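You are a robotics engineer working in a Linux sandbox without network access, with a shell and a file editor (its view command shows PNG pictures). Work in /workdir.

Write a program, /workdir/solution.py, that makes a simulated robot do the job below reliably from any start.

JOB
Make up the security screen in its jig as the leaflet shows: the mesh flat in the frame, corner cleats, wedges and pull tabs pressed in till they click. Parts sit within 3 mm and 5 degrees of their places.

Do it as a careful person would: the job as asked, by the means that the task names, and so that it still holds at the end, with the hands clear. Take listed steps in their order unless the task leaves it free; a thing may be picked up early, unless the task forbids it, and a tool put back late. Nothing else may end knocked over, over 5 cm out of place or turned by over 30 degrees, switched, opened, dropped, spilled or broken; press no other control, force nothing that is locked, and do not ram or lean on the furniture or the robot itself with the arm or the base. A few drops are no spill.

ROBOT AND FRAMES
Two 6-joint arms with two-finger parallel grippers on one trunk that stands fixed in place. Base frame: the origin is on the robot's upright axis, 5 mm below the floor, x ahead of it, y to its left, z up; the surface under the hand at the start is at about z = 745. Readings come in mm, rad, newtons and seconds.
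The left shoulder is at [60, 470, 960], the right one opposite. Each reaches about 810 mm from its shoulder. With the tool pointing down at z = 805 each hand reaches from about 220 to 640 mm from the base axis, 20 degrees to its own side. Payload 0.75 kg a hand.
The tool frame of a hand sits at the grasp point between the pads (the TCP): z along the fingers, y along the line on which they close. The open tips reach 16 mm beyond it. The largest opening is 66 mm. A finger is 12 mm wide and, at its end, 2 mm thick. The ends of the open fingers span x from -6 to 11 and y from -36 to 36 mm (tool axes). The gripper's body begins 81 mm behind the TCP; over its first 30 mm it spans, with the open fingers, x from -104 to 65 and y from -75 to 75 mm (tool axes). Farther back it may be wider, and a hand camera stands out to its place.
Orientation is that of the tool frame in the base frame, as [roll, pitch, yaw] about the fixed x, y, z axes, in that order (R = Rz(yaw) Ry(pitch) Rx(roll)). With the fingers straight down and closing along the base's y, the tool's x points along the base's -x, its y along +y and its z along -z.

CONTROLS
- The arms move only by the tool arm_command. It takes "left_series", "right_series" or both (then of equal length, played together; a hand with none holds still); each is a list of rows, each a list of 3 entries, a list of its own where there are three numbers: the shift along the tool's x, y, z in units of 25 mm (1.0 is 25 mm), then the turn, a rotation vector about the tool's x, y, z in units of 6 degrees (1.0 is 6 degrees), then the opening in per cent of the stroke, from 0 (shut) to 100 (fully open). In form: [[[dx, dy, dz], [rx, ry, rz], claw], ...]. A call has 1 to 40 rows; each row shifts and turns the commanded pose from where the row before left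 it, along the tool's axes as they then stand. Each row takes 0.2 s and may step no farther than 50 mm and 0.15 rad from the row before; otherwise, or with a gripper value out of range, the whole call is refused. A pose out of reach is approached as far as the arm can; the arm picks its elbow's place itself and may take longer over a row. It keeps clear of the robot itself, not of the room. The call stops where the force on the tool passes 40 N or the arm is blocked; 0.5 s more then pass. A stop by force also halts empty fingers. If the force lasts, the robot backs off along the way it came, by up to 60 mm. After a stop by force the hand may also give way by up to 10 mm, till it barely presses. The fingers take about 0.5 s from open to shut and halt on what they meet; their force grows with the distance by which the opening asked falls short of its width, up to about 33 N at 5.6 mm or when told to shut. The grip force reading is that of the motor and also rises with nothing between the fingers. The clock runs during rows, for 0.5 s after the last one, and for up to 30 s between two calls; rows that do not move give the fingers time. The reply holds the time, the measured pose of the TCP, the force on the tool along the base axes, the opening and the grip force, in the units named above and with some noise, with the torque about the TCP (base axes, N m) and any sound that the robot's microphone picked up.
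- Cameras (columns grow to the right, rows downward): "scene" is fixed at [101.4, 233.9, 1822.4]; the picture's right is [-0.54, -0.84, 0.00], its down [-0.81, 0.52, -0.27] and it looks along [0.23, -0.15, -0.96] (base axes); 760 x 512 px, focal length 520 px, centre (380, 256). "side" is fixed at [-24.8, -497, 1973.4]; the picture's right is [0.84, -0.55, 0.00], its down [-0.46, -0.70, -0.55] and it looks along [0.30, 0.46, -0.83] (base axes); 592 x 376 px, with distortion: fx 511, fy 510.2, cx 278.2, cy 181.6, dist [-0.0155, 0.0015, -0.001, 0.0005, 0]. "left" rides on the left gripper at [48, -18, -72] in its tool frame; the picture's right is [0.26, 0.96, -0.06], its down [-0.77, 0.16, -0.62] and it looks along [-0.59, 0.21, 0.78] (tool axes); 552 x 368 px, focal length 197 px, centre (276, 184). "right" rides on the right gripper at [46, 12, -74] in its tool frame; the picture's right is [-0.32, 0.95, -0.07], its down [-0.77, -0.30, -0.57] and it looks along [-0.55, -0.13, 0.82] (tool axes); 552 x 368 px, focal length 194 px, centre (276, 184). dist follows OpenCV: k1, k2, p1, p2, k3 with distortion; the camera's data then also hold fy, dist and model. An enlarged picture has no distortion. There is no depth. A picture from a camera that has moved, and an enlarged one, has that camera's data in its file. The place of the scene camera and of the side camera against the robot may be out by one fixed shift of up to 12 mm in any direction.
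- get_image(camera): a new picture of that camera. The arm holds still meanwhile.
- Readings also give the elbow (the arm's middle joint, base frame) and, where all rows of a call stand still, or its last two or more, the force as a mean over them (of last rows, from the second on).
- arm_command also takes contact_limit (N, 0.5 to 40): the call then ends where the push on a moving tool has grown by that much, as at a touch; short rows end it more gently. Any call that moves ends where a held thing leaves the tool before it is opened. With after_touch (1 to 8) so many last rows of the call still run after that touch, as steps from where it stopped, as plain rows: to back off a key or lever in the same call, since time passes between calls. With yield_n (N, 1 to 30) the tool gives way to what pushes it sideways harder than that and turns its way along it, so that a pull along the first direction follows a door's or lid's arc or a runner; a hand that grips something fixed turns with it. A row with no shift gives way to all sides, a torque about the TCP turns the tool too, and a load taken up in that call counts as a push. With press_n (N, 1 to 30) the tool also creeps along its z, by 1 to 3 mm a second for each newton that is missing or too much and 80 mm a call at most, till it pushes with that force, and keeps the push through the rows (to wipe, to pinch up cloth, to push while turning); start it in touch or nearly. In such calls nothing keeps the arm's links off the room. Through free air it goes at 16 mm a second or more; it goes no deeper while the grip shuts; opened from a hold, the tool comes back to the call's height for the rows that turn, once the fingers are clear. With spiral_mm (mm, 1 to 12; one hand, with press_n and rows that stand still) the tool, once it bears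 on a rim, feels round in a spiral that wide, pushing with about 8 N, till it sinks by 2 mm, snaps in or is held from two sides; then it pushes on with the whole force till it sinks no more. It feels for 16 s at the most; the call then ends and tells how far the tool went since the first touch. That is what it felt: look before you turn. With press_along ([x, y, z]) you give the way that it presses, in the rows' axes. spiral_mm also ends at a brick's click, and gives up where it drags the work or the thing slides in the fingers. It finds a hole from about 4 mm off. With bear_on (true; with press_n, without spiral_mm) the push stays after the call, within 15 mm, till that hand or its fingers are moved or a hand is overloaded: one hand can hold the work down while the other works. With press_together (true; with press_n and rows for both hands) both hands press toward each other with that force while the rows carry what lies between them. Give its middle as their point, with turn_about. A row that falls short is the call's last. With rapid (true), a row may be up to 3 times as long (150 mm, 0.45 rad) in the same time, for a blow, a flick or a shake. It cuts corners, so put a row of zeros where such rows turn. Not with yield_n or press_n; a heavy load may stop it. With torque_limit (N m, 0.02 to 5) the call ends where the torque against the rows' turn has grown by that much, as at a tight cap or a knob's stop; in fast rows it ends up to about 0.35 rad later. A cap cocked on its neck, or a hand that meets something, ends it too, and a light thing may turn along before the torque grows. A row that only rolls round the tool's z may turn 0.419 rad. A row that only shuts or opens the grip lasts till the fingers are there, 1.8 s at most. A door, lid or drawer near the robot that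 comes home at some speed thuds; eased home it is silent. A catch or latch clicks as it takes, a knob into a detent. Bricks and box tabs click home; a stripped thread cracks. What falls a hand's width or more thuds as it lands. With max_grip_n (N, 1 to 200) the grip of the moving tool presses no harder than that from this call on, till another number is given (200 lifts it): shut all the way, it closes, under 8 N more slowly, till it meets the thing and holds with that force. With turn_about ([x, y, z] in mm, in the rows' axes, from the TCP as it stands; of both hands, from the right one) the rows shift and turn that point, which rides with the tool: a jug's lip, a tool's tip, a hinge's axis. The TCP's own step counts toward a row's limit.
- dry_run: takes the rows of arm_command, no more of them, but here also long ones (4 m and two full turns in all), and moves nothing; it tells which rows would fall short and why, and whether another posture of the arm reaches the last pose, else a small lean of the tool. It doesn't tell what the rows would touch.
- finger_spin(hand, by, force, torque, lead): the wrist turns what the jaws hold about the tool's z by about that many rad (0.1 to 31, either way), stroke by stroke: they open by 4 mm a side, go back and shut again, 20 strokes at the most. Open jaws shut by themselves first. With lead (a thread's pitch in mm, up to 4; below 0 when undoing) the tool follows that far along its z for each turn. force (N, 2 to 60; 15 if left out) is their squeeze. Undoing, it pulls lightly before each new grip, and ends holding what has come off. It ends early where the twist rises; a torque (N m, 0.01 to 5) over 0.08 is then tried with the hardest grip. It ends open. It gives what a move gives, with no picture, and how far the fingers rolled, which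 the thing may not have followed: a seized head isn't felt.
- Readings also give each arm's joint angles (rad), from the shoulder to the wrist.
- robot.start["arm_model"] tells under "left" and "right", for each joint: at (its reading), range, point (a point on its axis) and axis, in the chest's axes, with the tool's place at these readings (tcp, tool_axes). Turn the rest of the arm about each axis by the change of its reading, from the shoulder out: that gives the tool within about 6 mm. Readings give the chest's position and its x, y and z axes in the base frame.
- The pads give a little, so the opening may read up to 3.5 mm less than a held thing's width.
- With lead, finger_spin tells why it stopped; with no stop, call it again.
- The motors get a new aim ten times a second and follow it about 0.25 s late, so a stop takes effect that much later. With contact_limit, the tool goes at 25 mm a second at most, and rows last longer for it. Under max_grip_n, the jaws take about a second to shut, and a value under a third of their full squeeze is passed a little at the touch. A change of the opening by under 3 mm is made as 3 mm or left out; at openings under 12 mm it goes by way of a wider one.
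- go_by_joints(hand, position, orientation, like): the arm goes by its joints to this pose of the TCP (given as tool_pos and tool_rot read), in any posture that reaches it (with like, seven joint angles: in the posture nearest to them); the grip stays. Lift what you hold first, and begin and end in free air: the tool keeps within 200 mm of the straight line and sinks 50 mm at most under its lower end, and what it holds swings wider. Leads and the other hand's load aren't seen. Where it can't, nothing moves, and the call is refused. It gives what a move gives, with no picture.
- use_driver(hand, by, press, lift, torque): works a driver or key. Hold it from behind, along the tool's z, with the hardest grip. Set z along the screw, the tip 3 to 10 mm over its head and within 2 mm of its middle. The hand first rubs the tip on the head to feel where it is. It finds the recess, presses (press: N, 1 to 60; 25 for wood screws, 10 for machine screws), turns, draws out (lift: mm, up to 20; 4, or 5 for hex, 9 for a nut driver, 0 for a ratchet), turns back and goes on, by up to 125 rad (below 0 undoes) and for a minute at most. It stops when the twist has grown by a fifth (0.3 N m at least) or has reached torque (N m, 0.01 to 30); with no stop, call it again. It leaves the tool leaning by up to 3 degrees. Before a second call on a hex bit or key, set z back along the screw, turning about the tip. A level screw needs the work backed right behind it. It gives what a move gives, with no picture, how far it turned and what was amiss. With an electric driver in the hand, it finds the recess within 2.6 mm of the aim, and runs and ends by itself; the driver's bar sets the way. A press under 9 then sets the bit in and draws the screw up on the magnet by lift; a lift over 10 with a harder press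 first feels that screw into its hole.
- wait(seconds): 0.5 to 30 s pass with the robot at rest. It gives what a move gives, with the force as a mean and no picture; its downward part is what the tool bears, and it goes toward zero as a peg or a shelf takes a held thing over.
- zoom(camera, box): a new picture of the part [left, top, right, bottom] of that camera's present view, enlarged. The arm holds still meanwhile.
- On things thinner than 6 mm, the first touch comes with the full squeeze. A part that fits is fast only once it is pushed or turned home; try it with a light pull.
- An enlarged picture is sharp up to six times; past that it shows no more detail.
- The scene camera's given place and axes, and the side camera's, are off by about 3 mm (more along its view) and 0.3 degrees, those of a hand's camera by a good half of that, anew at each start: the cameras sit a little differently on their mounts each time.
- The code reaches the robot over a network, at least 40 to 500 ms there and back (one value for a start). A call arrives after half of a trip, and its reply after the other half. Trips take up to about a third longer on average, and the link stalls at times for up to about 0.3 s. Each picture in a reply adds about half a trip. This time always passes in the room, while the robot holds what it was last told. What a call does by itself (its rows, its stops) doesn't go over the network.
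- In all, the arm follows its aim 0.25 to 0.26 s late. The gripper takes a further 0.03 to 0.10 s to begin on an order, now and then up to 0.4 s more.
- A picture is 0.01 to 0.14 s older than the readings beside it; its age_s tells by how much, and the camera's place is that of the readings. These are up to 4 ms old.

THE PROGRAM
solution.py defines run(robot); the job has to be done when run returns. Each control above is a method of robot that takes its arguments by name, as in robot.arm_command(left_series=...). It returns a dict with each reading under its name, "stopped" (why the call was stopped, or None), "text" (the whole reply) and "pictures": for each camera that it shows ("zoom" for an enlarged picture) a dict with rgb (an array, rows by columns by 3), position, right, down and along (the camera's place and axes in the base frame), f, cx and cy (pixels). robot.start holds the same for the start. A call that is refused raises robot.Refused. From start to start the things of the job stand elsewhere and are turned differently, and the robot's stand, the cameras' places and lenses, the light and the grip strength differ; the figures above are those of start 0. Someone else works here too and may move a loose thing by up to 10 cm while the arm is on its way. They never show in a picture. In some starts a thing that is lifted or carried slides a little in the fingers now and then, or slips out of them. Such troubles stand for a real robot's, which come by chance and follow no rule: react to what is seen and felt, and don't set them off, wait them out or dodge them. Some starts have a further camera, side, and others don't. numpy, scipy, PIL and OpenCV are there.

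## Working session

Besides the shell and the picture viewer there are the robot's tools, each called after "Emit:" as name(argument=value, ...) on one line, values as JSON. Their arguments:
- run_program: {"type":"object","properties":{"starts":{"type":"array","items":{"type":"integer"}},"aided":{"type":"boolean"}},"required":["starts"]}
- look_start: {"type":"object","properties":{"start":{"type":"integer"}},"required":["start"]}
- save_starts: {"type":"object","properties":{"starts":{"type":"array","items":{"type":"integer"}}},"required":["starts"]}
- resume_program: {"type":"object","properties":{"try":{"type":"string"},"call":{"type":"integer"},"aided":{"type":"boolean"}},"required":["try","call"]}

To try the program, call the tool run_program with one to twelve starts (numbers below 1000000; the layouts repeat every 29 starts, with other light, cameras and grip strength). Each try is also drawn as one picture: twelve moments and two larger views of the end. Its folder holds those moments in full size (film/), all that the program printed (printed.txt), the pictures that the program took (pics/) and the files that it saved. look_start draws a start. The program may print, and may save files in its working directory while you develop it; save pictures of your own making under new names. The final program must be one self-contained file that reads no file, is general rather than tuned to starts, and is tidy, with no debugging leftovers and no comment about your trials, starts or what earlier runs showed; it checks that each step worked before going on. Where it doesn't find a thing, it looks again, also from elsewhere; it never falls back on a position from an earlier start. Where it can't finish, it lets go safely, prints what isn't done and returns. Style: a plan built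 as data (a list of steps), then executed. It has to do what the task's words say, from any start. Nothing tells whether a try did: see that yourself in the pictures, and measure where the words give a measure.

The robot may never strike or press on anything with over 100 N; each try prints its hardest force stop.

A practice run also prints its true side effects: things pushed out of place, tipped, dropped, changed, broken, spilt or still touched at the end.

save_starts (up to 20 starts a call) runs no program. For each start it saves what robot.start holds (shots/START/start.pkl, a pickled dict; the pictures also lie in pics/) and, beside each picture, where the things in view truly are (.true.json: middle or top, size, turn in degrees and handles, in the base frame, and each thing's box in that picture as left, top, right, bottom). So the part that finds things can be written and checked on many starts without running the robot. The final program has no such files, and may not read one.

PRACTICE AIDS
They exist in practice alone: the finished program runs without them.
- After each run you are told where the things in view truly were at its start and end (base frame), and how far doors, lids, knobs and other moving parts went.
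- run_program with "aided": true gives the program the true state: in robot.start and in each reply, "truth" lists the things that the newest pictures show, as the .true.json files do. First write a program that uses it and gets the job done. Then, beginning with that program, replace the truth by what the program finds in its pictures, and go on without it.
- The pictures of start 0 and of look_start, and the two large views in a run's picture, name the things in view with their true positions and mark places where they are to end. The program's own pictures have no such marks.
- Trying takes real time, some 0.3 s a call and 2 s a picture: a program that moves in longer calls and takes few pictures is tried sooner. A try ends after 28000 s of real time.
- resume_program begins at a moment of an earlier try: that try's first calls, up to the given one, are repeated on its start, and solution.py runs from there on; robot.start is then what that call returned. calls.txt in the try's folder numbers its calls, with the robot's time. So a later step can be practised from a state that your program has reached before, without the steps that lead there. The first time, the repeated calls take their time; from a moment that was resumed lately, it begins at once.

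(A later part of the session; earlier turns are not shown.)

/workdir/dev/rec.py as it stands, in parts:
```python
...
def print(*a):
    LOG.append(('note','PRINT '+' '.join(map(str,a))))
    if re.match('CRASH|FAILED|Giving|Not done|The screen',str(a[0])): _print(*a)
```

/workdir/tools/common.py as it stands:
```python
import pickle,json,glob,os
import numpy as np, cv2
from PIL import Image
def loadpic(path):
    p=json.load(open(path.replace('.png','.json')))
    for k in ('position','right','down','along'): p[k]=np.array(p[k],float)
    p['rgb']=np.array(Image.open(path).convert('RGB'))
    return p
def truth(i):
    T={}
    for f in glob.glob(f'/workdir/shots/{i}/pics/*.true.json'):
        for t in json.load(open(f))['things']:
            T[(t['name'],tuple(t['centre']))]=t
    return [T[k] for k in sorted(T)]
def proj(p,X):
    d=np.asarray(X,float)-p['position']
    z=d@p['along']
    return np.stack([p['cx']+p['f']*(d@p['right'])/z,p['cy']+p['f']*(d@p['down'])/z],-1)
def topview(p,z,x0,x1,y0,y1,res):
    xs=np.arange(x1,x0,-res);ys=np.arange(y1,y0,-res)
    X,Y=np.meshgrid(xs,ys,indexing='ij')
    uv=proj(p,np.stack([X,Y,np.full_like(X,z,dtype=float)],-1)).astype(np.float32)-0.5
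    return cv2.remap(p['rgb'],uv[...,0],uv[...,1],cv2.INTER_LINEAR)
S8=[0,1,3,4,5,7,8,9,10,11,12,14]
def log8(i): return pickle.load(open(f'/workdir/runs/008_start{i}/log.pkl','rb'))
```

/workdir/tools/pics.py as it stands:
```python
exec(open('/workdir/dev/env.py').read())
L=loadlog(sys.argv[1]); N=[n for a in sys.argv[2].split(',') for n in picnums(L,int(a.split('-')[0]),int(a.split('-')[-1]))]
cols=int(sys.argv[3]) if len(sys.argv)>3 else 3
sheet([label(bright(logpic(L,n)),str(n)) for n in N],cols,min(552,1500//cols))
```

```bash
cd /workdir && cat src/b_shape.py; python3 tools/show.py 022_start11 392 436 nc | cut -c1-220 | head -60
```

```text
# ---------------------------------------------------------------- solid models

# A solid is a convex body through rings of equally many points; its edges may be rounded.
Solid = namedtuple('Solid', 'rings colour rounding', defaults=(0.0,))
Body = namedtuple('Body', 'shape pose')

GREY, YELLOW, BROWN, GREEN = (120, 120, 118), (215, 180, 105), (190, 140, 80), (48, 92, 60)
WHITE, DARK, BLACK = (225, 222, 210), (58, 58, 56), (44, 44, 44)


def block(xs, ys, zs, colour, rounding=0.0, top=None, foot=None):
    """A box; top and foot give the width and height of a chamfer there."""
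    (x0, x1), (y0, y1), (z0, z1) = sorted(xs), sorted(ys), zs
    levels = [(z0, foot[0]), (z0 + foot[1], 0)] if foot else [(z0, 0)]
    levels += [(z1 - top[1], 0), (z1, top[0])] if top else [(z1, 0)]
    return Solid([[(x0 + d, y0 + d, z), (x1 - d, y0 + d, z), (x1 - d, y1 - d, z), (x0 + d, y1 - d, z)]
                  for z, d in levels], colour, rounding)


def faces_and_edges(rings):
    """The planes of a convex solid, and its edges with the normals of the two faces beside each."""
    count, sides = rings.shape[:2]
    following = np.roll(rings, -1, 1)
    walls = np.cross(following[1:] - rings[:-1], rings[1:] - following[:-1]).reshape(-1, 3)
    lids = [np.cross(ring[1] - ring[0], ring[2] - ring[0]) for ring in (rings[0], rings[-1])]
    anchors = np.vstack([rings[:-1].reshape(-1, 3), rings[0, 0], rings[-1, 0]])
    normals = unit(np.vstack([walls, lids]))
    normals *= np.sign(((anchors - rings.mean((0, 1))) * normals).sum(1))[:, None]
    edges = []
    for level, i in itertools.product(range(count), range(sides)):
        below = (level - 1) * sides + i if level else -2
        above = level * sides + i if level < count - 1 else -1
        edges.append((rings[level, i], following[level, i], normals[below], normals[above]))
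        if level < count - 1:
            beside = level * sides + (i - 1) % sides
            edges.append((rings[level, i], rings[level + 1, i], normals[beside], normals[above]))
    return np.c_[normals, (normals * anchors).sum(1)], edges


class Shape:
    """A union of solids, with points sampled along their edges."""
    SPACING = 1.2

    def __init__(self, solids, scale=1.0):
        planes, rows, corners = [], [], []
        for solid in solids:
            rings = np.array(solid.rings, float) * scale
            faces, edges = faces_and_edges(rings)
            planes.append(faces)
            corners.append(rings.reshape(-1, 3))
            for a, b, first, second in edges:
                count = max(1, round(np.linalg.norm(b - a) / self.SPACING))
                points = a + np.outer((np.arange(count) + 0.5) / count, b - a)
                rows.append(np.c_[points, np.tile(np.r_[unit(b - a), first, second, solid.rounding], (count, 1))])
        most = max(len(faces) for faces in planes)
        planes = np.array([faces[np.arange(most) % len(faces)] for faces in planes])
        self.normals, self.offsets = planes[..., :3], planes[..., 3]
        self.colours = np.array([solid.colour for solid in solids], float)
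        self.lows, self.highs = (np.array([pick(c, axis=0) for c in corners]) for pick in (np.min, np.max))
        self.corners = np.vstack(corners)
        self.low, self.high = self.corners.min(0), self.corners.max(0)
        self.middle = (self.low + self.high) / 2
        self.radius = np.linalg.norm(self.high - self.low) / 2
        rows = np.vstack(rows)
        self.points, self.tangents, self.first, self.second = np.split(rows[:, :12], 4, axis=1)
        self.rounding = rows[:, 12]
        self.rank = np.arange(len(rows)) * 0.6180339887 % 1
        self.probes = np.vstack([self.corners, self.points[self.rank < 0.2]])

    def distance(self, points, within=30.0):
        """About how far the points lie outside the shape, up to a limit; below zero inside."""
        result = np.full(len(points), within)
        near = np.flatnonzero(((points > self.low - within) & (points < self.high + within)).all(1))
        if len(near):
            heights = (points[near] @ self.normals.reshape(-1, 3).T).reshape(-1, *self.offsets.shape)
            result[near] = np.minimum((heights - self.offsets).max(2).min(1), within)
        return result

    def cast(self, eye, rays):
        """For the rays that hit the shape: their numbers, lengths, and the normals and colours they meet."""
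        rays = np.where(np.abs(rays) < 1e-9, 1e-9, rays)

        def passes(low, high, directions):
            a, b = (low - eye) / directions, (high - eye) / directions
            return np.maximum(np.minimum(a, b).max(-1), 0) <= np.maximum(a, b).min(-1)

        near = np.flatnonzero(passes(self.low, self.high, rays))
        ray, solid = np.nonzero(passes(self.lows, self.highs, rays[near, None]))
        ray = near[ray]
        rate = np.einsum('nkj,nj->nk', self.normals[solid], rays[ray])
        rate = np.where(np.abs(rate) < 1e-12, 1e-12, rate)
        crossing = (self.offsets - self.normals @ eye)[solid] / rate
        entries = np.where(rate < 0, crossing, -np.inf)
        length = entries.max(1)
        hits = np.flatnonzero((length > 0) & (length < np.where(rate > 0, crossing, np.inf).min(1)))
        hits = hits[np.argsort(length[hits])]
        hits = hits[np.unique(ray[hits], return_index=True)[1]]
        return ray[hits], length[hits], self.normals[solid[hits], entries[hits].argmax(1)], self.colours[solid[hits]]


def gap(body, others, within=30.0):
    """About how far a body is from the nearest of the others, up to a limit."""
    least = within
    for other in others:
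        motion = inv(other.pose) @ body.pose
        spacing = np.linalg.norm(apply(motion, body.shape.middle) - other.shape.middle)
        if spacing < body.shape.radius + other.shape.radius + within:
            least = min(least, other.shape.distance(apply(motion, body.shape.probes), within).min(),
                        body.shape.distance(apply(inv(motion), other.shape.probes), within).min())
    return least


SIDES = (1, -1)
QUARTERS = tuple(itertools.product(SIDES, SIDES))
FRAME_LONG, FRAME_SHORT = 120.0, 90.0
BAR_WIDTH, BAR_HEIGHT, BAR_FLOOR, BAR_LEDGE = 36.0, 14.0, 6.0, 11.4
PLATE, STOP_HEIGHT, REST_HEIGHT, BOARD_FLOOR = 12.0, 6.8, 26.5, 9.0
MESH_LONG, MESH_SHORT, WIRE_PITCH = 90.0, 60.0, 60 / 23


def jig_solids():
    """Origin in the middle of the plate's top, x along the long bars."""
    solids = [block((-140, 140), (-110, 110), (-PLATE, 0), YELLOW, 1.5)]
    stops = (((120.4, 134.4), (44.4, 104.4)), ((74.4, 122.4), (90.4, 104.4)), ((58, 83.6), (28, 53.6)))
    for (a, b), (xs, ys) in itertools.product(QUARTERS, stops):
        solids.append(block(np.multiply(a, xs), np.multiply(b, ys), (0, STOP_HEIGHT), BROWN, top=(2, 3)))
    return solids


def bar_solids(half, pocket):
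    """Origin under the middle of the outer wall, y inward."""
    steps = (0, 2.4, 14.8, 20.9, 27.3, 29.3, BAR_WIDTH)
    heights = (BAR_HEIGHT, BAR_FLOOR, BAR_HEIGHT, BAR_FLOOR, BAR_HEIGHT, BAR_LEDGE)
    solids = [Solid([[(end * (half - 0.35 - y), y, z) for y, z in ((a, 0), (b, 0), (b, h), (a, h))]
                     for end in SIDES], GREEN) for a, b, h in zip(steps, steps[1:], heights)]
    ribs = [block((end * 13.3, end * 19), (2.4, 14.8), (BAR_FLOOR, BAR_HEIGHT), GREEN) for end in SIDES]
    return solids + ribs * pocket


def cleat_solids():
    """Origin under the outer corner, the legs along x and y."""
    head, plug = ((0.3, 48.3), (0.3, 15.2)), ((2.7, 47.3), (2.7, 14.5))
    return ([block(*head[::way], (7.8, 15.6), WHITE, 1.0) for way in SIDES]
            + [block(*plug[::way], (0, 7.8), WHITE, foot=(1.2, 1.8)) for way in SIDES])


def wedge_solids(half, tongue):
    """Origin under the middle of the tongue, x along it."""
    return [block((-half, half), (-8, 8), (7, 15), DARK, 1.5),
            block((-tongue, tongue), (-3, 3), (0, 7), DARK, foot=(1.1, 1.4))]


def tab_solids():
    """Origin under the middle of the plug, x along it."""
    return [block((-13, 13), (-5.8, 5.8), (0, 7.8), DARK, foot=(1.2, 1.8)),
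            block((-16, 16), (-6.7, 6.7), (7.8, 12), DARK, 0.9),
            block((-13, 13), (-3.5, 3.5), (12, 28.6), DARK, 2.0)]


def mesh_solids():
    return [block((-MESH_LONG, MESH_LONG), (-MESH_SHORT, MESH_SHORT), (0, 2), DARK)]


def rest_solids():
    """The room that the rest takes up under the mesh, however it is turned."""
    rest = block((-51, 51), (-29, 29), (0, REST_HEIGHT - 3), BROWN)
    return [Solid(apply(turn(angle * DEG * Z), rest.rings), BROWN) for angle in (-30, 0, 30)]


def board_solids():
    """Origin under the middle of the wedge board, x along its four grooves."""
    walls = (-78, -66.3, -59.7, -24.3, -17.7, 17.7, 24.3, 59.7, 66.3, 78)
    return ([block((-70, 70), (-78, 78), (0, BOARD_FLOOR), YELLOW)]
            + [block((-70, 70), ys, (BOARD_FLOOR, 16), YELLOW) for ys in zip(walls[::2], walls[1::2])])


TIP, HAND_CAMERA = np.array([3.4, 0.0, 15.4]), np.array([47.0, 0.0, -73.0])
FINGER_SECTIONS = ((15.4, -1.3, 8.6, -0.1, 0.7), (-30, -16.3, 17.9, 3.6, 20.5), (-62, -30, 26, 5, 36))


@functools.lru_cache(maxsize=200)
def finger_shape(opening, sections=FINGER_SECTIONS):
    """Both fingers in the tool frame."""
    solids = []
    for side in SIDES:
        rings = [[(x, side * (opening / 2 + y), z) for x, y in ((x0, y0), (x1, y0), (x1, y1), (x0, y1))]
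                 for z, x0, x1, y0, y1 in sections]
        solids += [Solid(pair, BLACK) for pair in zip(rings, rings[1:])]
    return Shape(solids)


GRIPPER = Shape([block((-104, 65), (-75, 75), (-111, -81), BLACK), block((-60, 60), (-60, 60), (-230, -111), BLACK),
                 block((28, 68), (-42, 42), (-81, -60), BLACK)])


def trunk_solids():
    """The robot's plinth, and the room that each arm keeps free round its own foot."""
    ring = [97 * turn(k * np.pi / 4 * Z)[:3, 0] for k in range(8)]
    feet = [Solid([shoulder + ring + z * Z for z in (-220, 40)], BLACK) for shoulder in SHOULDERS.values()]
    return [block((-100, 160), (-590, 590), (740, 800), BLACK), *feet]


def leaflet_solids():
    """Origin under the middle of the lower edge; it leans back along y."""
    return [Solid([[(x, 0, 0), (x, 155, 270), (x, 220, 0)] for x in (-225, 225)], WHITE)]


392 glide.follow.send l 4 609.2 [429.0, 102.0, 813.9] F [0.2, 0.6, -4.1] w 0.0
392 STEP 8 mesh
393 park.follow.send l 26 615.2 [191.1, 670.9, 1031.4] F [2.0, 4.0, 2.7] w 0.0
396    survey m1.2[ 586 -226  743]
398 arrive.follow.send r 29 625.5 [613.7, -218.7, 796.6] F [0.1, -0.3, 1.7] w 65.4
399    inspect [-239.7  -73.6  -21.9  -10.5    0.7  -13. ]
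400 arrive.follow.send r 21 630.8 [578.5, -339.8, 767.7] F [-21.9, -8.6, 23.3] w 43.1
401 arm_command stopped in row 4 (right hand): the force on the tool passed its limit at 40 N (the readings are from after the stop); the commanded pose is now the measured one ['stopped in row 4 (right hand): the force 
401 arrive.follow.send r 4 632.4 [581.7, -338.6, 768.0] F [1.1, -0.3, 2.2] w 44.0
401   ! spread the right arm was stopped in row 4 (right hand): the force on the tool passed its limit at 40 N (the readings are from after the stop)
401 PRINT mesh: the right arm was stopped in row 4 (right hand): the force on the tool passed its limit at 40 N (the readings are from after the stop)
402 free_hands.grip.send r 2 633.7 [581.7, -335.0, 772.3] F [3.1, 0.5, 3.5] w 55.2
403 glide.follow.send r 4 635.1 [581.3, -361.1, 789.6] F [-0.5, 1.6, -4.9] w 55.8
405 park.follow.send r 19 640.4 [199.3, -651.6, 1028.1] F [2.8, -2.7, 2.1] w 55.8
406    survey m1.2[ 588 -226  745]
408 arrive.follow.send r 29 648.5 [613.5, -213.2, 793.6] F [2.3, 0.6, 2.8] w 66.0
409    inspect [-239.9  -73.5  -21.6  -10.7    0.8  -13. ]
410 arrive.follow.send r 17 652.8 [580.7, -338.5, 766.5] F [-20.8, -8.6, 22.3] w 42.5
411 arm_command stopped in row 4 (right hand): the force on the tool passed its limit at 40 N (the readings are from after the stop); the commanded pose is now the measured one ['stopped in row 4 (right hand): the force 
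411 arrive.follow.send r 4 654.6 [583.2, -337.3, 767.2] F [-1.0, -1.1, 3.2] w 43.4
411   ! spread the right arm was stopped in row 4 (right hand): the force on the tool passed its limit at 40 N (the readings are from after the stop)
411 PRINT mesh: the right arm was stopped in row 4 (right hand): the force on the tool passed its limit at 40 N (the readings are from after the stop)
412 free_hands.grip.send r 2 655.8 [582.8, -333.4, 771.2] F [-5.2, -0.1, 6.2] w 54.6
413 glide.follow.send r 4 657.2 [583.9, -359.3, 790.4] F [-1.3, 0.2, -4.9] w 55.2
415 park.follow.send r 19 662.5 [199.2, -649.9, 1028.0] F [2.1, -4.6, 1.5] w 55.2
416    survey m1.2[ 588 -226  745]
418 arrive.follow.send r 29 670.6 [610.7, -209.1, 795.0] F [1.7, -0.3, 2.9] w 66.0
419    inspect [-239.7  -73.6  -21.1  -10.8    0.7  -12.9]
420 arrive.follow.send r 21 675.8 [601.3, -340.0, 767.3] F [-20.8, -7.4, 19.4] w 43.1
421 arm_command stopped in row 3 (right hand): the force on the tool passed its limit at 40 N (the readings are from after the stop); the commanded pose is now the measured one ['stopped in row 3 (right hand): the force 
421 arrive.follow.send r 3 677.5 [604.1, -339.2, 767.6] F [2.4, -0.1, 1.0] w 43.7
421   ! spread the right arm was stopped in row 3 (right hand): the force on the tool passed its limit at 40 N (the readings are from after the stop)
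421 PRINT mesh: the right arm was stopped in row 3 (right hand): the force on the tool passed its limit at 40 N (the readings are from after the stop)
422 free_hands.grip.send r 2 678.8 [604.8, -335.7, 771.9] F [-0.1, 1.4, 3.4] w 54.9
423 glide.follow.send r 4 680.2 [595.4, -361.5, 790.5] F [7.5, 0.4, -5.9] w 55.5
425 park.follow.send r 18 685.3 [199.8, -650.3, 1027.7] F [3.2, -3.3, 1.4] w 55.5
426    survey m1.2[ 588 -226  746]
428 arrive.follow.send r 29 693.4 [608.0, -211.2, 792.1] F [1.9, 0.4, 3.0] w 65.7
429    inspect [-239.5  -73.6  -20.5  -11.     0.6  -12.8]
430 arm_command stopped in row 16 (right hand): the force on the tool passed its limit at 43 N (the readings are from after the stop); the commanded pose is now the measured one ['stopped in row 16 (right hand): the forc
430 arrive.follow.send r 16 697.7 [559.0, -335.0, 767.0] F [0.8, 0.7, 3.7] w 42.8
430   ! spread the right arm was stopped in row 16 (right hand): the force on the tool passed its limit at 43 N (the readings are from after the stop)
430 PRINT mesh: the right arm was stopped in row 16 (right hand): the force on the tool passed its limit at 43 N (the readings are from after the stop)
430 PRINT FAILED mesh the arms keep meeting something
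431 free_hands.grip.send r 2 699.0 [557.6, -331.2, 770.3] F [2.6, -0.3, 6.3] w 53.9
432 glide.follow.send r 4 700.4 [563.0, -353.4, 791.0] F [-0.4, 0.7, -3.8] w 54.9
432 PRINT Giving up: the arms keep meeting something.
433 free_hands.grip.send r 2 702.1 [562.9, -353.4, 791.1] F [-2.2, 0.4, 0.3] w 66.0
434 glide.follow.send r 4 703.5 [569.2, -374.0, 812.3] F [-0.9, 0.2, -3.9] w 66.0
436 park.follow.send r 18 708.6 [196.8, -651.6, 1030.5] F [2.9, -2.8, 1.9] w 66.0
436 PRINT Not done: mesh, far long wedge, near long wedge, right short wedge, left short wedge, left pull tab, right pull tab
```

```bash
cd /workdir && cat tools/tr.py; python3 tools/show.py 022_start12 455 820 n | cut -c1-170 | grep -v "watch_load" | head -80
```

```text
import pickle,sys,re
L=pickle.load(open('/workdir/runs/%s/log.pkl'%sys.argv[1].replace('s','_start'),'rb')); a,b=int(sys.argv[2]),int(sys.argv[3]); seen=set()
for l in L:
    if l[0]=='call' and a<=l[1]<=b and isinstance(l[4],dict):
        new=[t for t in ('%s y%d t%d %s'%(' '.join('%d'%c for c in t['centre']),t['yaw'],t['tilt'],'-'.join('%d'%z for z in t['foot_top_z'])) for t in l[4].get('truth',[]) if re.search(sys.argv[4],t['name'])) if t not in seen]
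        seen|=set(new)
        if new: print(l[1],' | '.join(new))
455    watch_sheet [ 1.3 -0.1  1.3 -0.   0.   0. ] [1.3 1.3]
455 STEP 9 far long wedge
458    survey lw1.8[ 593 -145  749]/49 lw1.5[ 437 -294  759]
472    pick w 15.8 in hand [ 2.5  1.6 -2.3  6.9 -1.1  0.2]
473 arm_command stopped in row 27 (right hand): the held thing left the tool; the commanded pose is now the measured one ['stopped in row 27 (right hand): the held thing 
473   ! seat the long wedge slipped out of the fingers
473 PRINT far long wedge: the long wedge slipped out of the fingers
484    survey lw1.1[ 429 -178  750] lw1.7[ 595 -145  750]
493    pick w 16.8 in hand [ 0.6  0.5  1.1 -3.1 -1.7 -0.4]
513    lower [ 0.6 -1.6  3.6 -1.5 -0.5  0. ]
515    press 6.0 False
522    press 30.0 False
542    lower [ 0.5 -0.8  3.  -3.5 -0.2  0.2]
544    press 6.0 False
551    press 30.0 False
555    review True [-3.  -1.6  2.5 -6.1 -0.3  0.1] TRUE d[14  7 -2] tilt 29 vs 6
555    seat right cost 3.7 at [-56.7   0.   10.7] z [ 20. -13.] off [-3.  -1.6  2.5 -6.1 -0.3  0.1] click False
564    touch 1.4
570    press 30.0 False
572    review True [-0.6 -1.3  0.8  0.   0.1  0. ] TRUE d[ 9  4 -1] tilt 49 vs 0
579    touch -1.3
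586    press 33.0 False
588    review False [0. 0. 0. 0. 0. 0.] TRUE d[9 4 0] tilt 49 vs 0
599    touch 3.6
604 arm_command stopped in row 2 (right hand): the force on the tool passed its limit at 45 N (the readings are from after the stop); the commanded pose is now the measur
604    press 36.0 False
606    review False [0. 0. 0. 0. 0. 0.] TRUE d[11  3  0] tilt 49 vs 0
606 STEP 10 near long wedge
615    survey lw1.2[535   5 784]/49
625    pick w 16.8 in hand [-0.4  3.3  3.  13.6 -1.1 -5.4]
643    lower [ -3.7  11.6  11.2   3.1  10.8 -12.1]
645    relay left cost 12.3 at [56.7 -2.5  7.7] z [-20. -45.] to [538.8 205.2 748.6]
656    pick w 15.7 in hand [  7.    0.8  -1.2 -14.6  -1.7   1.2]
685    lower [-1.3 -2.   5.9 -0.1  0.8 -0.3]
687    press 6.0 False
694    press 30.0 False
705    lower [-0.9 -1.8  2.4  0.1  0.4  0.2]
707    press 6.0 False
714    press 30.0 False
718    review False [0. 0. 0. 0. 0. 0.] TRUE d[16 -3 -2] tilt 2 vs 0
718    seat left cost 6.9 at [56.7  1.1 10.8] z [-20. -13.] off [0. 0. 0. 0. 0. 0.] click False
726    touch 3.8
732    press 30.0 False
734    review False [0. 0. 0. 0. 0. 0.] TRUE d[17  0 -2] tilt 2 vs 0
741    touch 5.3
747 arm_command stopped in row 2 (right hand): the force on the tool passed its limit at 40 N (the readings are from after the stop); the commanded pose is now the measur
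747    press 33.0 False
749    review False [0. 0. 0. 0. 0. 0.] TRUE d[17  0 -2] tilt 2 vs 0
758    touch 4.3
763 arm_command stopped in row 2 (left hand): the force on the tool passed its limit at 40 N (the readings are from after the stop); the commanded pose is now the measure
763    press 36.0 False
765    review True [ 0.  -1.5 -0.3  0.6  0.3 -0.1] TRUE d[15 -2 -2] tilt 2 vs 1
765 STEP 11 right short wedge
768    survey sw1.8[ 317 -347  759] sw1.6[ 328 -265  759]
778    pick w 15.7 in hand [ 0.2  0.4  1.3 -0.1  0.3  0.5]
780    DROP [ 433.2 -162.8  808.3]
781   ! seat the short wedge slipped out of the fingers
781 PRINT right short wedge: the short wedge slipped out of the fingers
789    survey sw1.8[ 315 -348  759] sw1.2[ 433 -184  750]/90
798    pick w 15.5 in hand [-0.1 -0.2 -1.  -0.  -0.3 -0.4]
809    lower [-0.3 -0.6  1.3  0.1  0.4 -0.1]
811    press 6.0 False
814 arm_command None ['heard: snap']
815    press 30.0 True
817    seat right cost 0.1 at [12.4  0.   9. ] z [0. 0.] off [-2.2 -0.5  2.1  0.5  6.4 -0.3] click True
817 STEP 12 left short wedge
```

View /workdir/runs/022_start12/film.png

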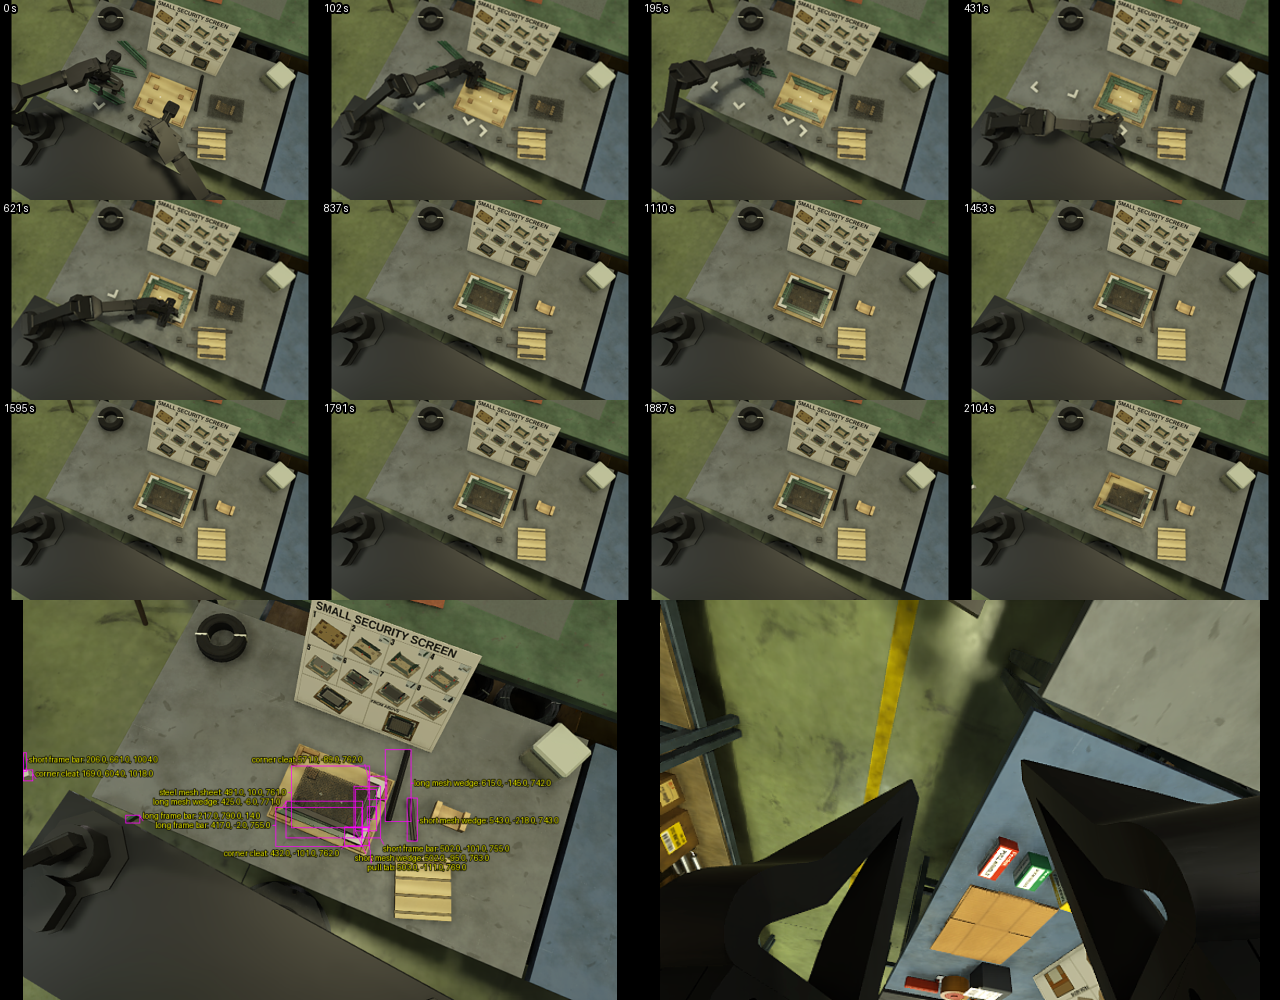

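```bash
cd /workdir && python3 tools/show.py 022_start12 1070 1090 nc | cut -c1-190; python3 tools/show.py 022_start12 1140 1160 nc | cut -c1-190; grep -n "^108[0-3]\|^115[0-5]" runs/022_start12/calls.txt | cut -c1-260
```

```text
1070 arrive.follow.send l 6 1966.3 [484.5, 119.4, 802.8] F [-0.2, -0.5, 1.9] w 5.0
1071 arrive.follow.send l 6 1968.3 [484.3, 117.6, 802.5] F [0.9, -0.3, 1.8] w 5.0
1072    watch_load TRUE d[16  6 -7] tilt 0 vs 0
1073 glide.follow.send l 4 1970.6 [484.3, 118.6, 783.4] F [-1.4, -0.7, 5.6] w 5.0
1074 lower.sink.send l 1 1971.6 [484.4, 118.5, 783.4] F [-2.9, 0.9, 8.3] w 5.0
1075 lower.sink.send l 1 1972.6 [484.4, 118.4, 783.3] F [-3.4, 0.9, 9.7] w 5.0
1075    lower [-1.2  0.5  2.1 -0.  -0.2 -0.1]
1076 new.press.send l 2 1973.8 [484.5, 118.4, 783.1] F [-6.6, 4.6, 16.5] w 5.0
1077 new.press.send l 3 1975.2 [484.5, 118.3, 783.1] F [-2.7, 1.3, 13.1] w 5.0
1077    press 6.0 False
1078    watch_load TRUE d[16  6 -7] tilt 0 vs 0
1079 new.press.send l 2 1977.0 [484.5, 118.3, 783.1] F [-0.8, 0.9, 17.6] w 5.0
1080 arm_command None ['heard: snap']
1080 new.press.send l 2 1978.2 [484.4, 118.7, 781.9] F [-0.5, -1.3, 21.5] w 5.0
1081 new.press.send l 3 1979.7 [484.3, 118.6, 782.0] F [-5.2, 3.0, 10.5] w 5.0
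1081    press 30.0 True
1082 release.grip.send l 2 1981.5 [484.3, 118.7, 779.3] F [-2.4, 2.0, 3.5] w 12.7
1083 glide.follow.send l 4 1983.1 [482.0, 120.7, 804.0] F [2.2, -2.0, -6.1] w 12.7
1083    seat left cost 0.0 at [ 0.   0.  16.5] z [0. 0.] off [-1.   0.3  0.8  0.1 -0.3 -0.3] click True
1083 STEP 14 right pull tab
1084 park.follow.send l 27 1989.3 [195.5, 675.1, 1029.7] F [3.6, 3.5, -1.2] w 12.9
1085    survey t1.3[ 314 -164  749]/89
1087 arrive.follow.send r 25 1997.7 [336.1, -157.3, 796.1] F [0.3, 0.0, 2.9] w 40.5
1089 arrive.follow.send r 5 2000.1 [336.3, -157.0, 768.6] F [1.6, 0.1, 2.1] w 40.5
1140    watch_load TRUE d[16  1 -5] tilt 3 vs 3
1141 glide.follow.send r 4 2080.1 [495.9, -122.2, 779.4] F [-7.6, -3.6, 4.7] w 26.0
1142 lower.sink.send r 1 2081.0 [496.0, -122.1, 779.4] F [-7.1, -2.8, 4.8] w 26.0
1143 lower.sink.send r 1 2082.0 [496.2, -121.9, 779.3] F [-7.5, -3.8, 6.1] w 26.0
1143    lower [-1.  -0.8  1.1  2.5 -0.3 -0.2]
1144 new.press.send r 2 2083.2 [496.3, -121.9, 778.4] F [-0.2, -1.5, 10.3] w 26.0
1145 new.press.send r 3 2084.6 [496.6, -121.7, 778.6] F [-4.0, -3.8, 5.6] w 26.0
1145    press 6.0 False
1146    watch_load TRUE d[16  1 -6] tilt 3 vs 3
1147 new.press.send r 2 2086.4 [496.5, -121.7, 778.5] F [-4.5, -1.3, 10.8] w 26.0
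1148 new.press.send r 2 2087.6 [496.3, -121.8, 777.9] F [-2.3, 0.3, 16.0] w 26.0
1149 arm_command None ['heard: snap']
1149 new.press.send r 2 2088.7 [496.4, -121.7, 777.6] F [3.4, 2.2, 22.8] w 26.0
1150 new.press.send r 3 2090.1 [496.4, -121.5, 777.8] F [-1.7, -2.9, 4.6] w 26.0
1150    press 30.0 True
1151 release.grip.send r 2 2092.4 [496.3, -121.6, 777.7] F [-0.6, 0.2, 0.3] w 34.2
1152 glide.follow.send r 4 2094.0 [494.9, -121.1, 807.6] F [7.1, 1.9, -4.9] w 34.2
1152    seat right cost 0.5 at [ 0.  -2.7 19.6] z [  0. -57.] off [-1.1 -1.2 -0.5  3.1  0.4  0.3] click True
1153 free_hands.grip.send r 2 2095.4 [493.9, -121.2, 807.4] F [7.1, 2.1, -5.3] w 46.1
1154 glide.follow.send r 4 2096.9 [493.4, -121.5, 835.7] F [6.3, 2.6, -5.2] w 46.1
1155 park.follow.send r 29 2103.6 [198.9, -668.4, 1031.3] F [3.3, -3.5, 1.3] w 46.1
1155 PRINT The screen is made up.
1080:1080 1978.2 s arm_command
1081:1081 1979.7 s arm_command
1082:1082 1981.5 s arm_command
1083:1083 1983.1 s arm_command
1150:1150 2090.1 s arm_command
1151:1151 2092.4 s arm_command
1152:1152 2094.0 s arm_command
1153:1153 2095.4 s arm_command
1154:1154 2096.9 s arm_command
1155:1155 2103.6 s arm_command
```

```bash
cd /workdir && ls shots; python3 - <<'E'
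import json,glob
for d in sorted(glob.glob('shots/*'),key=lambda s:int(s.split('/')[-1])):
    T={}
    for f in glob.glob(d+'/pics/*.true.json')+glob.glob(d+'/*.true.json'):
        j=json.load(open(f))
        L=j if isinstance(j,list) else j.get('things') or j
        for t in L:
            T[(t['name'],tuple(t['centre']))]=t
    print(d,[(''.join(w[0] for w in t['name'].split()),t['centre'],t['tilt']) for t in T.values() if ('wedge' in t['name'] and 'board' not in t['name'] and t['foot_top_z'][0]<min(x['foot_top_z'][0] for x in T.values() if 'bar' in x['name'])+4) or (('cleat' in t['name'] or 'bar' in t['name']) and t['tilt']>5)], sum('wedge' in t['name'] and 'board' not in t['name'] for t in T.values()))
E
cat dev/env.py
```

```text
0
1
10
11
12
13
14
2
3
4
5
6
7
8
9
shots/0 [('smw', [473.0, -66.0, 752.0], 0)] 4
shots/1 [('smw', [353.0, -105.0, 748.0], 0)] 4
shots/2 [] 4
shots/3 [('smw', [267.0, -140.0, 756.0], 0)] 4
shots/4 [('smw', [464.0, -153.0, 744.0], 0)] 4
shots/5 [('smw', [408.0, -305.0, 746.0], 0), ('smw', [298.0, -298.0, 746.0], 0)] 4
shots/6 [] 4
shots/7 [('smw', [353.0, -191.0, 748.0], 0), ('smw', [311.0, -357.0, 748.0], 0)] 4
shots/8 [('smw', [380.0, -40.0, 744.0], 90), ('smw', [334.0, -238.0, 744.0], 0)] 4
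shots/9 [('lmw', [657.0, -118.0, 744.0], 0)] 4
shots/10 [('smw', [723.0, -388.0, 751.0], 0), ('smw', [441.0, -286.0, 751.0], 0)] 4
shots/11 [('smw', [284.0, -188.0, 743.0], 0)] 4
shots/12 [('lmw', [611.0, -143.0, 742.0], 49)] 4
shots/13 [('smw', [354.0, -170.0, 751.0], 0), ('smw', [293.0, -328.0, 751.0], 0)] 4
shots/14 [('lmw', [463.0, -263.0, 742.0], 0), ('smw', [298.0, -210.0, 742.0], 0)] 4
import sys,glob,pickle,time,os
os.environ.setdefault('OMP_NUM_THREADS','1');os.environ.setdefault('OPENBLAS_NUM_THREADS','1')
sys.path.insert(0,'/workdir/tools')
from common import loadpic,log8,S8,truth,Image
for f in sorted(glob.glob('/workdir/src/*.py')): exec(compile(open(f).read(),f,'exec'))
np.set_printoptions(linewidth=200,suppress=True,precision=2)
def overlay(view,bodies,others=(),g=0.7,im=None,col=(0,255,255)):
    if im is None: im=np.ascontiguousarray((255*(view.rgb/255.)**g).astype('uint8'))
    e=visible_edges(view,bodies,list(others))
    if len(e.points)==0: return im
    pl,ev=edge_peaks(view,e,3,2); ok=((abs(pl)<1.2*e.blur[:,None])&(ev>.3)).any(1)
    for u,o in zip(view.project(e.points)[0],ok): cv2.circle(im,(int(u[0]*16),int(u[1]*16)),12,col if o else (255,0,0),-1,cv2.LINE_AA,4)
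    return im
def sheet(ims,cols=3,w=480,out='/tmp/a.png'):
    h=int(w*ims[0].shape[0]/ims[0].shape[1]); ims=[cv2.resize(i,(w,h),interpolation=cv2.INTER_AREA) for i in ims]
    while len(ims)%cols: ims.append(ims[0]*0)
    Image.fromarray(np.vstack([np.hstack(ims[k:k+cols]) for k in range(0,len(ims),cols)])).save(out)
def label(im,t): cv2.putText(im,t,(4,16),0,.55,(0,0,0),3);cv2.putText(im,t,(4,16),0,.55,(255,255,0),1); return im
def readpose(s,h):
    T=shift(np.array(s[h+'_tool_pos'],float));T[:3,:3]=Rotation.from_euler('xyz',s[h+'_tool_rot']).as_matrix();return T
class FakeScene:
    def __init__(s,i):
        L=log8(i); s.L=L
        s.full=[l for l in L if l[0]=='pic' and l[2]=='full'][0]; s.truth=pickle.load(open('/workdir/dev/truth%d.pkl'%i,'rb')); s.full=s.full[4]
        T=[l[1]['rgb'].astype('f4') for l in L if l[0]=='tile']; F=cv2.resize(s.full['rgb'].astype('f4'),(2280,1536))
        for k in range(9):
            r=F[k//3*512:][:512,k%3*760:][:,:760]; T[k]=T[k]*np.median((r+1)/(T[k]+1))
        s.big=np.vstack([np.hstack(T[k:k+3]) for k in(0,3,6)]); s.n=0
    def get_image(s,camera): return {'pictures':{'scene':s.full}}
    def zoom(s,camera,box):
        s.n+=1; l,t,r,b=box; k=760/(r-l); p=dict(s.full); p.update(f=p['f']*k,cx=(p['cx']-l)*k,cy=(p['cy']-t)*k)
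        M=np.array([[3/k,0,3*l+1.5/k-.5],[0,3/k,3*t+1.5/k-.5]])
        p['rgb']=np.clip(cv2.warpAffine(s.big,M,(760,512),flags=cv2.WARP_INVERSE_MAP|cv2.INTER_CUBIC),0,255).astype('u1')
        return {'pictures':{'zoom':p}}
def loadbench(i):
    s,F,T=pickle.load(open('/workdir/dev/bench/bench%d.pkl'%i,'rb')); b=Bench(None); b.scale=s; b.kinds=part_kinds(s)
    b.fixtures.update({k:Body({'jig':Shape(jig_solids(),s),'leaflet':Shape(leaflet_solids()),'rest':Shape(rest_solids())}[k],v) for k,v in F.items() if k in('jig','leaflet','rest')})
    b.things=[Thing(b.kinds[n],p,doubt_of(1,1)) for n,p in T if abs(p[1,3])<590 or p[1,3]>0]; b.footprints=np.vstack([apply(p,s.corners) for s,p in [b.fixtures['jig']]+[t.body for t in b.things]]); return b
def topmap(b,extra=(),k=0.36):
    im=np.full((int(760*k),int(1400*k),3),235,'u1'); P=lambda p:np.c_[(700-p[:,1])*k,(900-p[:,0])*k].round().astype('i4')
    for s in SHOULDERS.values():
        for r in (590,700): cv2.circle(im,tuple(int(v) for v in P(s[None])[0]),int(r*k),(150,150,255),1,cv2.LINE_AA)
    for shape,pose in sorted([*b.bodies(),*extra],key=lambda o:o.pose[2,3]):
        cv2.fillConvexPoly(im,cv2.convexHull(P(apply(pose,shape.corners))),[int(c*.85) for c in shape.colours[0]],cv2.LINE_AA)
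    return im
def loadlog(r): return pickle.load(open('/workdir/runs/%s/log.pkl'%r,'rb'))
def logpic(L,n):
    c=[l for l in L if l[0]=='call' and l[1]==n][0]; p=dict(list(c[4]['pictures'].values())[0]); p['rgb']=cv2.imdecode(p['rgb'],1); return p
def picnums(L,a,b): return [l[1] for l in L if l[0]=='call' and a<=l[1]<=b and l[2] in('get_image','zoom') and isinstance(l[4],dict)]
def bright(p,g=.7): return np.ascontiguousarray((255*(p['rgb']/255.)**g).astype('u1'))
class Replay:
    def __init__(s,r):
        s.L=loadlog(r); s.S=[l[1] for l in s.L if l[0]=='shapes'][0]; s.cache={}; s.M=[]; n=0
        for l in s.L:
            if l[0]=='call': n=l[1]
            if l[0]=='match': s.M.append((n,l))
    def shape(s,k):
        if k not in s.cache: s.cache[k]=Shape([Solid(*x) for x in s.S[k][0]],s.S[k][1])
        return s.cache[k]
    def B(s,bs): return [Body(s.shape(k),p.astype(float)) for k,p in bs]
    def args(s,l):
        sights,bodies,pivot,doubt=l[5]; out=[]
        for n,w,pose,o in sights:
            v=View(logpic(s.L,n),pose); out.append((v.woven(w[0]) if w else v,s.B(o)))
        return out,s.B(bodies),pivot,doubt
    def pick(s,who,a=0,b=1e9): return [(n,l) for n,l in s.M if a<=n<=b and re.search(who,l[1])]
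    def draw(s,n,l,again=False,k=0,filt=False):
        sights,bodies,pivot,doubt=s.args(l)
        if again: m=match(sights,bodies,pivot,doubt); M,sh=m.motion,m.share
        else: M,sh=twisted(np.eye(4),l[4],pivot),l[2]
        v,o=sights[k]
        return label(overlay(v,[Body(b.shape,M@b.pose) for b in bodies],o,im=np.ascontiguousarray((v.smooth*1.5).clip(0,255).astype('u1')) if filt else None),'%d %s %.2f'%(n,l[1],sh))
class Dummy: pass
def state_at(r,n,L=None):
    """Fitter as saved at the last step end before call n."""
    L=L or loadlog(r); k=0; blob=None
    for l in L:
        if l[0]=='call': k=l[1]
        if l[0]=='state' and k<=n: blob=l[1]
    rb=Dummy(); rb.start=dict([l[1] for l in L if l[0]=='start'][0]); rb.start['pictures']={k:{**p,'rgb':cv2.imdecode(p['rgb'],1)} for k,p in rb.start['pictures'].items()}
    f=Fitter(rb); src=open('/workdir/dev/dbg.py').read(); exec(src[src.index('def load_state'):src.index('RESUME=')],globals()); load_state(f,blob); return f
def scenes(L): return [l[1] for l in L if l[0]=='call' and l[2]=='get_image' and l[3]['camera']=='scene']
```

```bash
cd /workdir && python3 tools/show.py 022_start12 817 900 n | cut -c1-170 | head -40; echo; python3 tools/show.py 022_start6 989 1060 n | cut -c1-170 | grep -v watch_load| head -14; echo; python3 tools/show.py 022_start8 1105 1160 n | cut -c1-170 | grep -v watch_load| head -12
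```

```text
817    seat right cost 0.1 at [12.4  0.   9. ] z [0. 0.] off [-2.2 -0.5  2.1  0.5  6.4 -0.3] click True
817 STEP 12 left short wedge
823    survey sw1.2[ 432 -185  750]/90
834    watch_load TRUE d[15  1 -6] tilt 90 vs 91
834    pick w 14.6 in hand [-0.  -0.3  0.1 -0.1  0.6  0.4]
836    watch_load TRUE d[16  2 -6] tilt 55 vs 56
838    watch_load TRUE d[17  1 -6] tilt 55 vs 56
841    lower [ 1.3  1.4  1.4 -0.5 -0.4  0.2]
846    survey sw1.5[ 523 -218  750]/90
846    relay right cost 10.3 at [-25.8  -4.4   7.7] z [ 10. -80.] to [ 521.3 -214.7  748.6]
855    watch_load TRUE d[17  0 -6] tilt 90 vs 89
855    pick w 14.6 in hand [ 1.7  2.7  0.1  0.1 -0.2  0.5]
857    watch_load TRUE d[16  1 -6] tilt 57 vs 56
859    watch_load TRUE d[16  1 -6] tilt 56 vs 56
862    lower [ 3.2  4.   2.2 -0.7 -0.   0.4]
867    survey sw1.6[ 525 -218  750]/90
867    relay right cost 10.3 at [-25.8  -4.4   7.7] z [ 10. -80.] to [ 522.5 -213.1  748.6]
877    watch_load TRUE d[17  1 -5] tilt 90 vs 90
877    pick w 14.6 in hand [ 2.3  1.4  0.1 -0.1 -0.1  0.3]
879    watch_load TRUE d[17  1 -6] tilt 56 vs 56
882    watch_load TRUE d[16  1 -6] tilt 56 vs 56
885    lower [ 2.4  3.5  1.6 -0.4 -0.   0.7]
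890    survey sw1.5[ 524 -218  750]/90
890    relay right cost 10.3 at [-25.8  -4.4   7.7] z [ 10. -80.] to [ 521.8 -213.2  748.6]
899    watch_load TRUE d[17  1 -6] tilt 90 vs 90
899    pick w 14.6 in hand [1.1 1.3 0.1 0.1 0.2 0.2]

989    seat right cost 0.4 at [13.   0.  11.7] z [28.  0.] off [ 0.  -0.5 -2.2 -0.5  0.  -0.6] click True
989 STEP 12 left short wedge
995    survey sw1.5[ 438 -112  751]/90
1006    pick w 15.0 in hand [-1.4  1.  -0.2  0.1  0.6 -0.1]
1013    lower [-1.6  3.5  2.7 -0.9 -0.5  0.4]
1018    survey sw1.7[ 368 -128  751]/90
1018    relay right cost 10.4 at [27.  -4.8  8.1] z [ 10. -80.] to [ 368.4 -125.3  748.9]
1027    pick w 15.0 in hand [-0.6  2.1  0.  -0.3 -0.4 -0.1]
1036    lower [-0.1  3.7  3.7 -0.3 -0.1  0.1]
1041    survey sw1.7[ 385 -129  751]/90
1041    relay right cost 10.4 at [-13.   -4.8   8.1] z [ 10. -80.] to [ 384.9 -126.   748.9]
1050    pick w 15.0 in hand [ 0.6  0.6 -0.  -0.2 -0.4  0.5]
1058    lower [ 0.5  3.4  1.9 -0.2 -0.3 -0.1]

1105    survey sw1.0[519 -54 785]/57 sw1.4[361  55 750]/90
1105    relay left cost 10.4 at [26.2 -5.4  7.9] z [  0. -90.] to [356.8  53.9 748.7]
1105 PRINT FAILED right short wedge it has not worked after many attempts
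1105 STEP 12 left short wedge
1107    survey sw1.0[519 -54 785]/57 sw1.4[361  55 750]/90
1116    pick w 14.6 in hand [-0.2  0.4  0.4 -0.1 -0.1 -0.3]
1123    lower [-2.1  2.1  3.9 -0.6  0.3 -0.3]
1128    survey sw1.0[519 -54 785]/57 sw1.3[361  55 750]/90
1128    relay left cost 10.4 at [26.2 -5.4  7.9] z [  0. -90.] to [357.4  53.3 748.7]
1138    pick w 14.6 in hand [-1.4  0.3  0.3  0.   0.2 -0.5]
1145    lower [-0.2  2.7  3.  -0.4  0.2 -0.1]
1150    survey sw1.0[519 -54 785]/57 sw1.3[360  57 750]/90
```

```bash
cd /workdir && python3 tools/show.py 022_start12 484 556 n | cut -c1-120 | head -40; python3 tools/tr.py 022s12 484 560 'long mesh wedge' | cut -c1-100; python3 tools/pics.py 022_start12 489,493,510-516,523,555 3
```

```text
484    survey lw1.1[ 429 -178  750] lw1.7[ 595 -145  750]
493    watch_load TRUE d[13  4 -1] tilt 23 vs 9
493    pick w 16.8 in hand [ 0.6  0.5  1.1 -3.1 -1.7 -0.4]
495    watch_load TRUE d[15  3 -1] tilt 31 vs 1
502    watch_load TRUE d[15  9 -2] tilt 30 vs 1
510    watch_load TRUE d[15  9 -2] tilt 30 vs 1
513    lower [ 0.6 -1.6  3.6 -1.5 -0.5  0. ]
515    press 6.0 False
516    watch_load TRUE d[14  8 -1] tilt 29 vs 2
522    press 30.0 False
523    watch_load TRUE d[15 12 -3] tilt 28 vs 3
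526    watch_load TRUE d[15  3 -2] tilt 24 vs 7
533    watch_load TRUE d[15  4 -2] tilt 28 vs 3
539    watch_load TRUE d[15  4 -2] tilt 28 vs 3
542    lower [ 0.5 -0.8  3.  -3.5 -0.2  0.2]
544    press 6.0 False
545    watch_load TRUE d[15  3 -2] tilt 27 vs 4
551    press 30.0 False
552    watch_load TRUE d[15  5 -2] tilt 27 vs 4
555    review True [-3.  -1.6  2.5 -6.1 -0.3  0.1] TRUE d[14  7 -2] tilt 29 vs 6
555    seat right cost 3.7 at [-56.7   0.   10.7] z [ 20. -13.] off [-3.  -1.6  2.5 -6.1 -0.3  0.1] click False
484 445 -173 749 y20 t22 732-766 | 614 -145 742 y10 t49 730-753
491 445 -173 749 y19 t24 732-766
492 443 -176 782 y19 t23 766-797 | 615 -145 742 y10 t49 730-753
493 443 -176 783 y19 t23 767-798
494 557 9 795 y95 t31 783-806
495 556 8 794 y95 t31 782-805
496 554 8 775 y95 t31 763-786
497 558 11 782 y96 t30 771-793
498 559 11 783 y96 t30 771-794
499 557 10 779 y96 t30 768-790
500 557 10 779 y96 t30 767-790
501 558 12 782 y96 t30 771-793
502 557 12 780 y96 t30 769-792
503 557 17 782 y95 t29 771-793
504 559 17 781 y95 t29 770-793
505 558 18 782 y95 t29 771-793
506 556 14 780 y95 t30 769-792
507 559 15 778 y95 t29 767-789
508 556 17 779 y95 t29 767-791
509 557 15 782 y96 t30 771-793
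510 557 15 780 y96 t30 769-792
511 558 17 773 y96 t29 759-786
512 558 17 772 y96 t29 759-786
513 559 17 772 y96 t29 758-786
517 559 17 772 y96 t28 758-786
522 558 17 772 y96 t28 758-786
524 555 15 780 y96 t29 768-793
525 557 19 798 y95 t24 787-810
527 558 8 782 y95 t28 771-794
528 556 10 777 y95 t28 766-789
529 559 12 782 y95 t28 771-794
530 558 11 783 y95 t28 772-794
531 557 8 778 y95 t29 765-790
533 558 11 782 y95 t28 771-793
534 560 9 780 y95 t28 770-791
535 558 11 779 y95 t28 768-790
536 556 11 778 y95 t28 767-790
537 559 12 785 y95 t28 774-796
538 558 9 779 y95 t28 768-791
539 558 10 779 y95 t28 768-791
540 558 10 770 y95 t28 759-782
541 559 10 770 y95 t27 759-781
546 559 10 770 y96 t27 759-781
547 559 11 770 y96 t27 759-781
553 559 11 770 y95 t30 759-781
554 559 11 770 y95 t29 759-780
```

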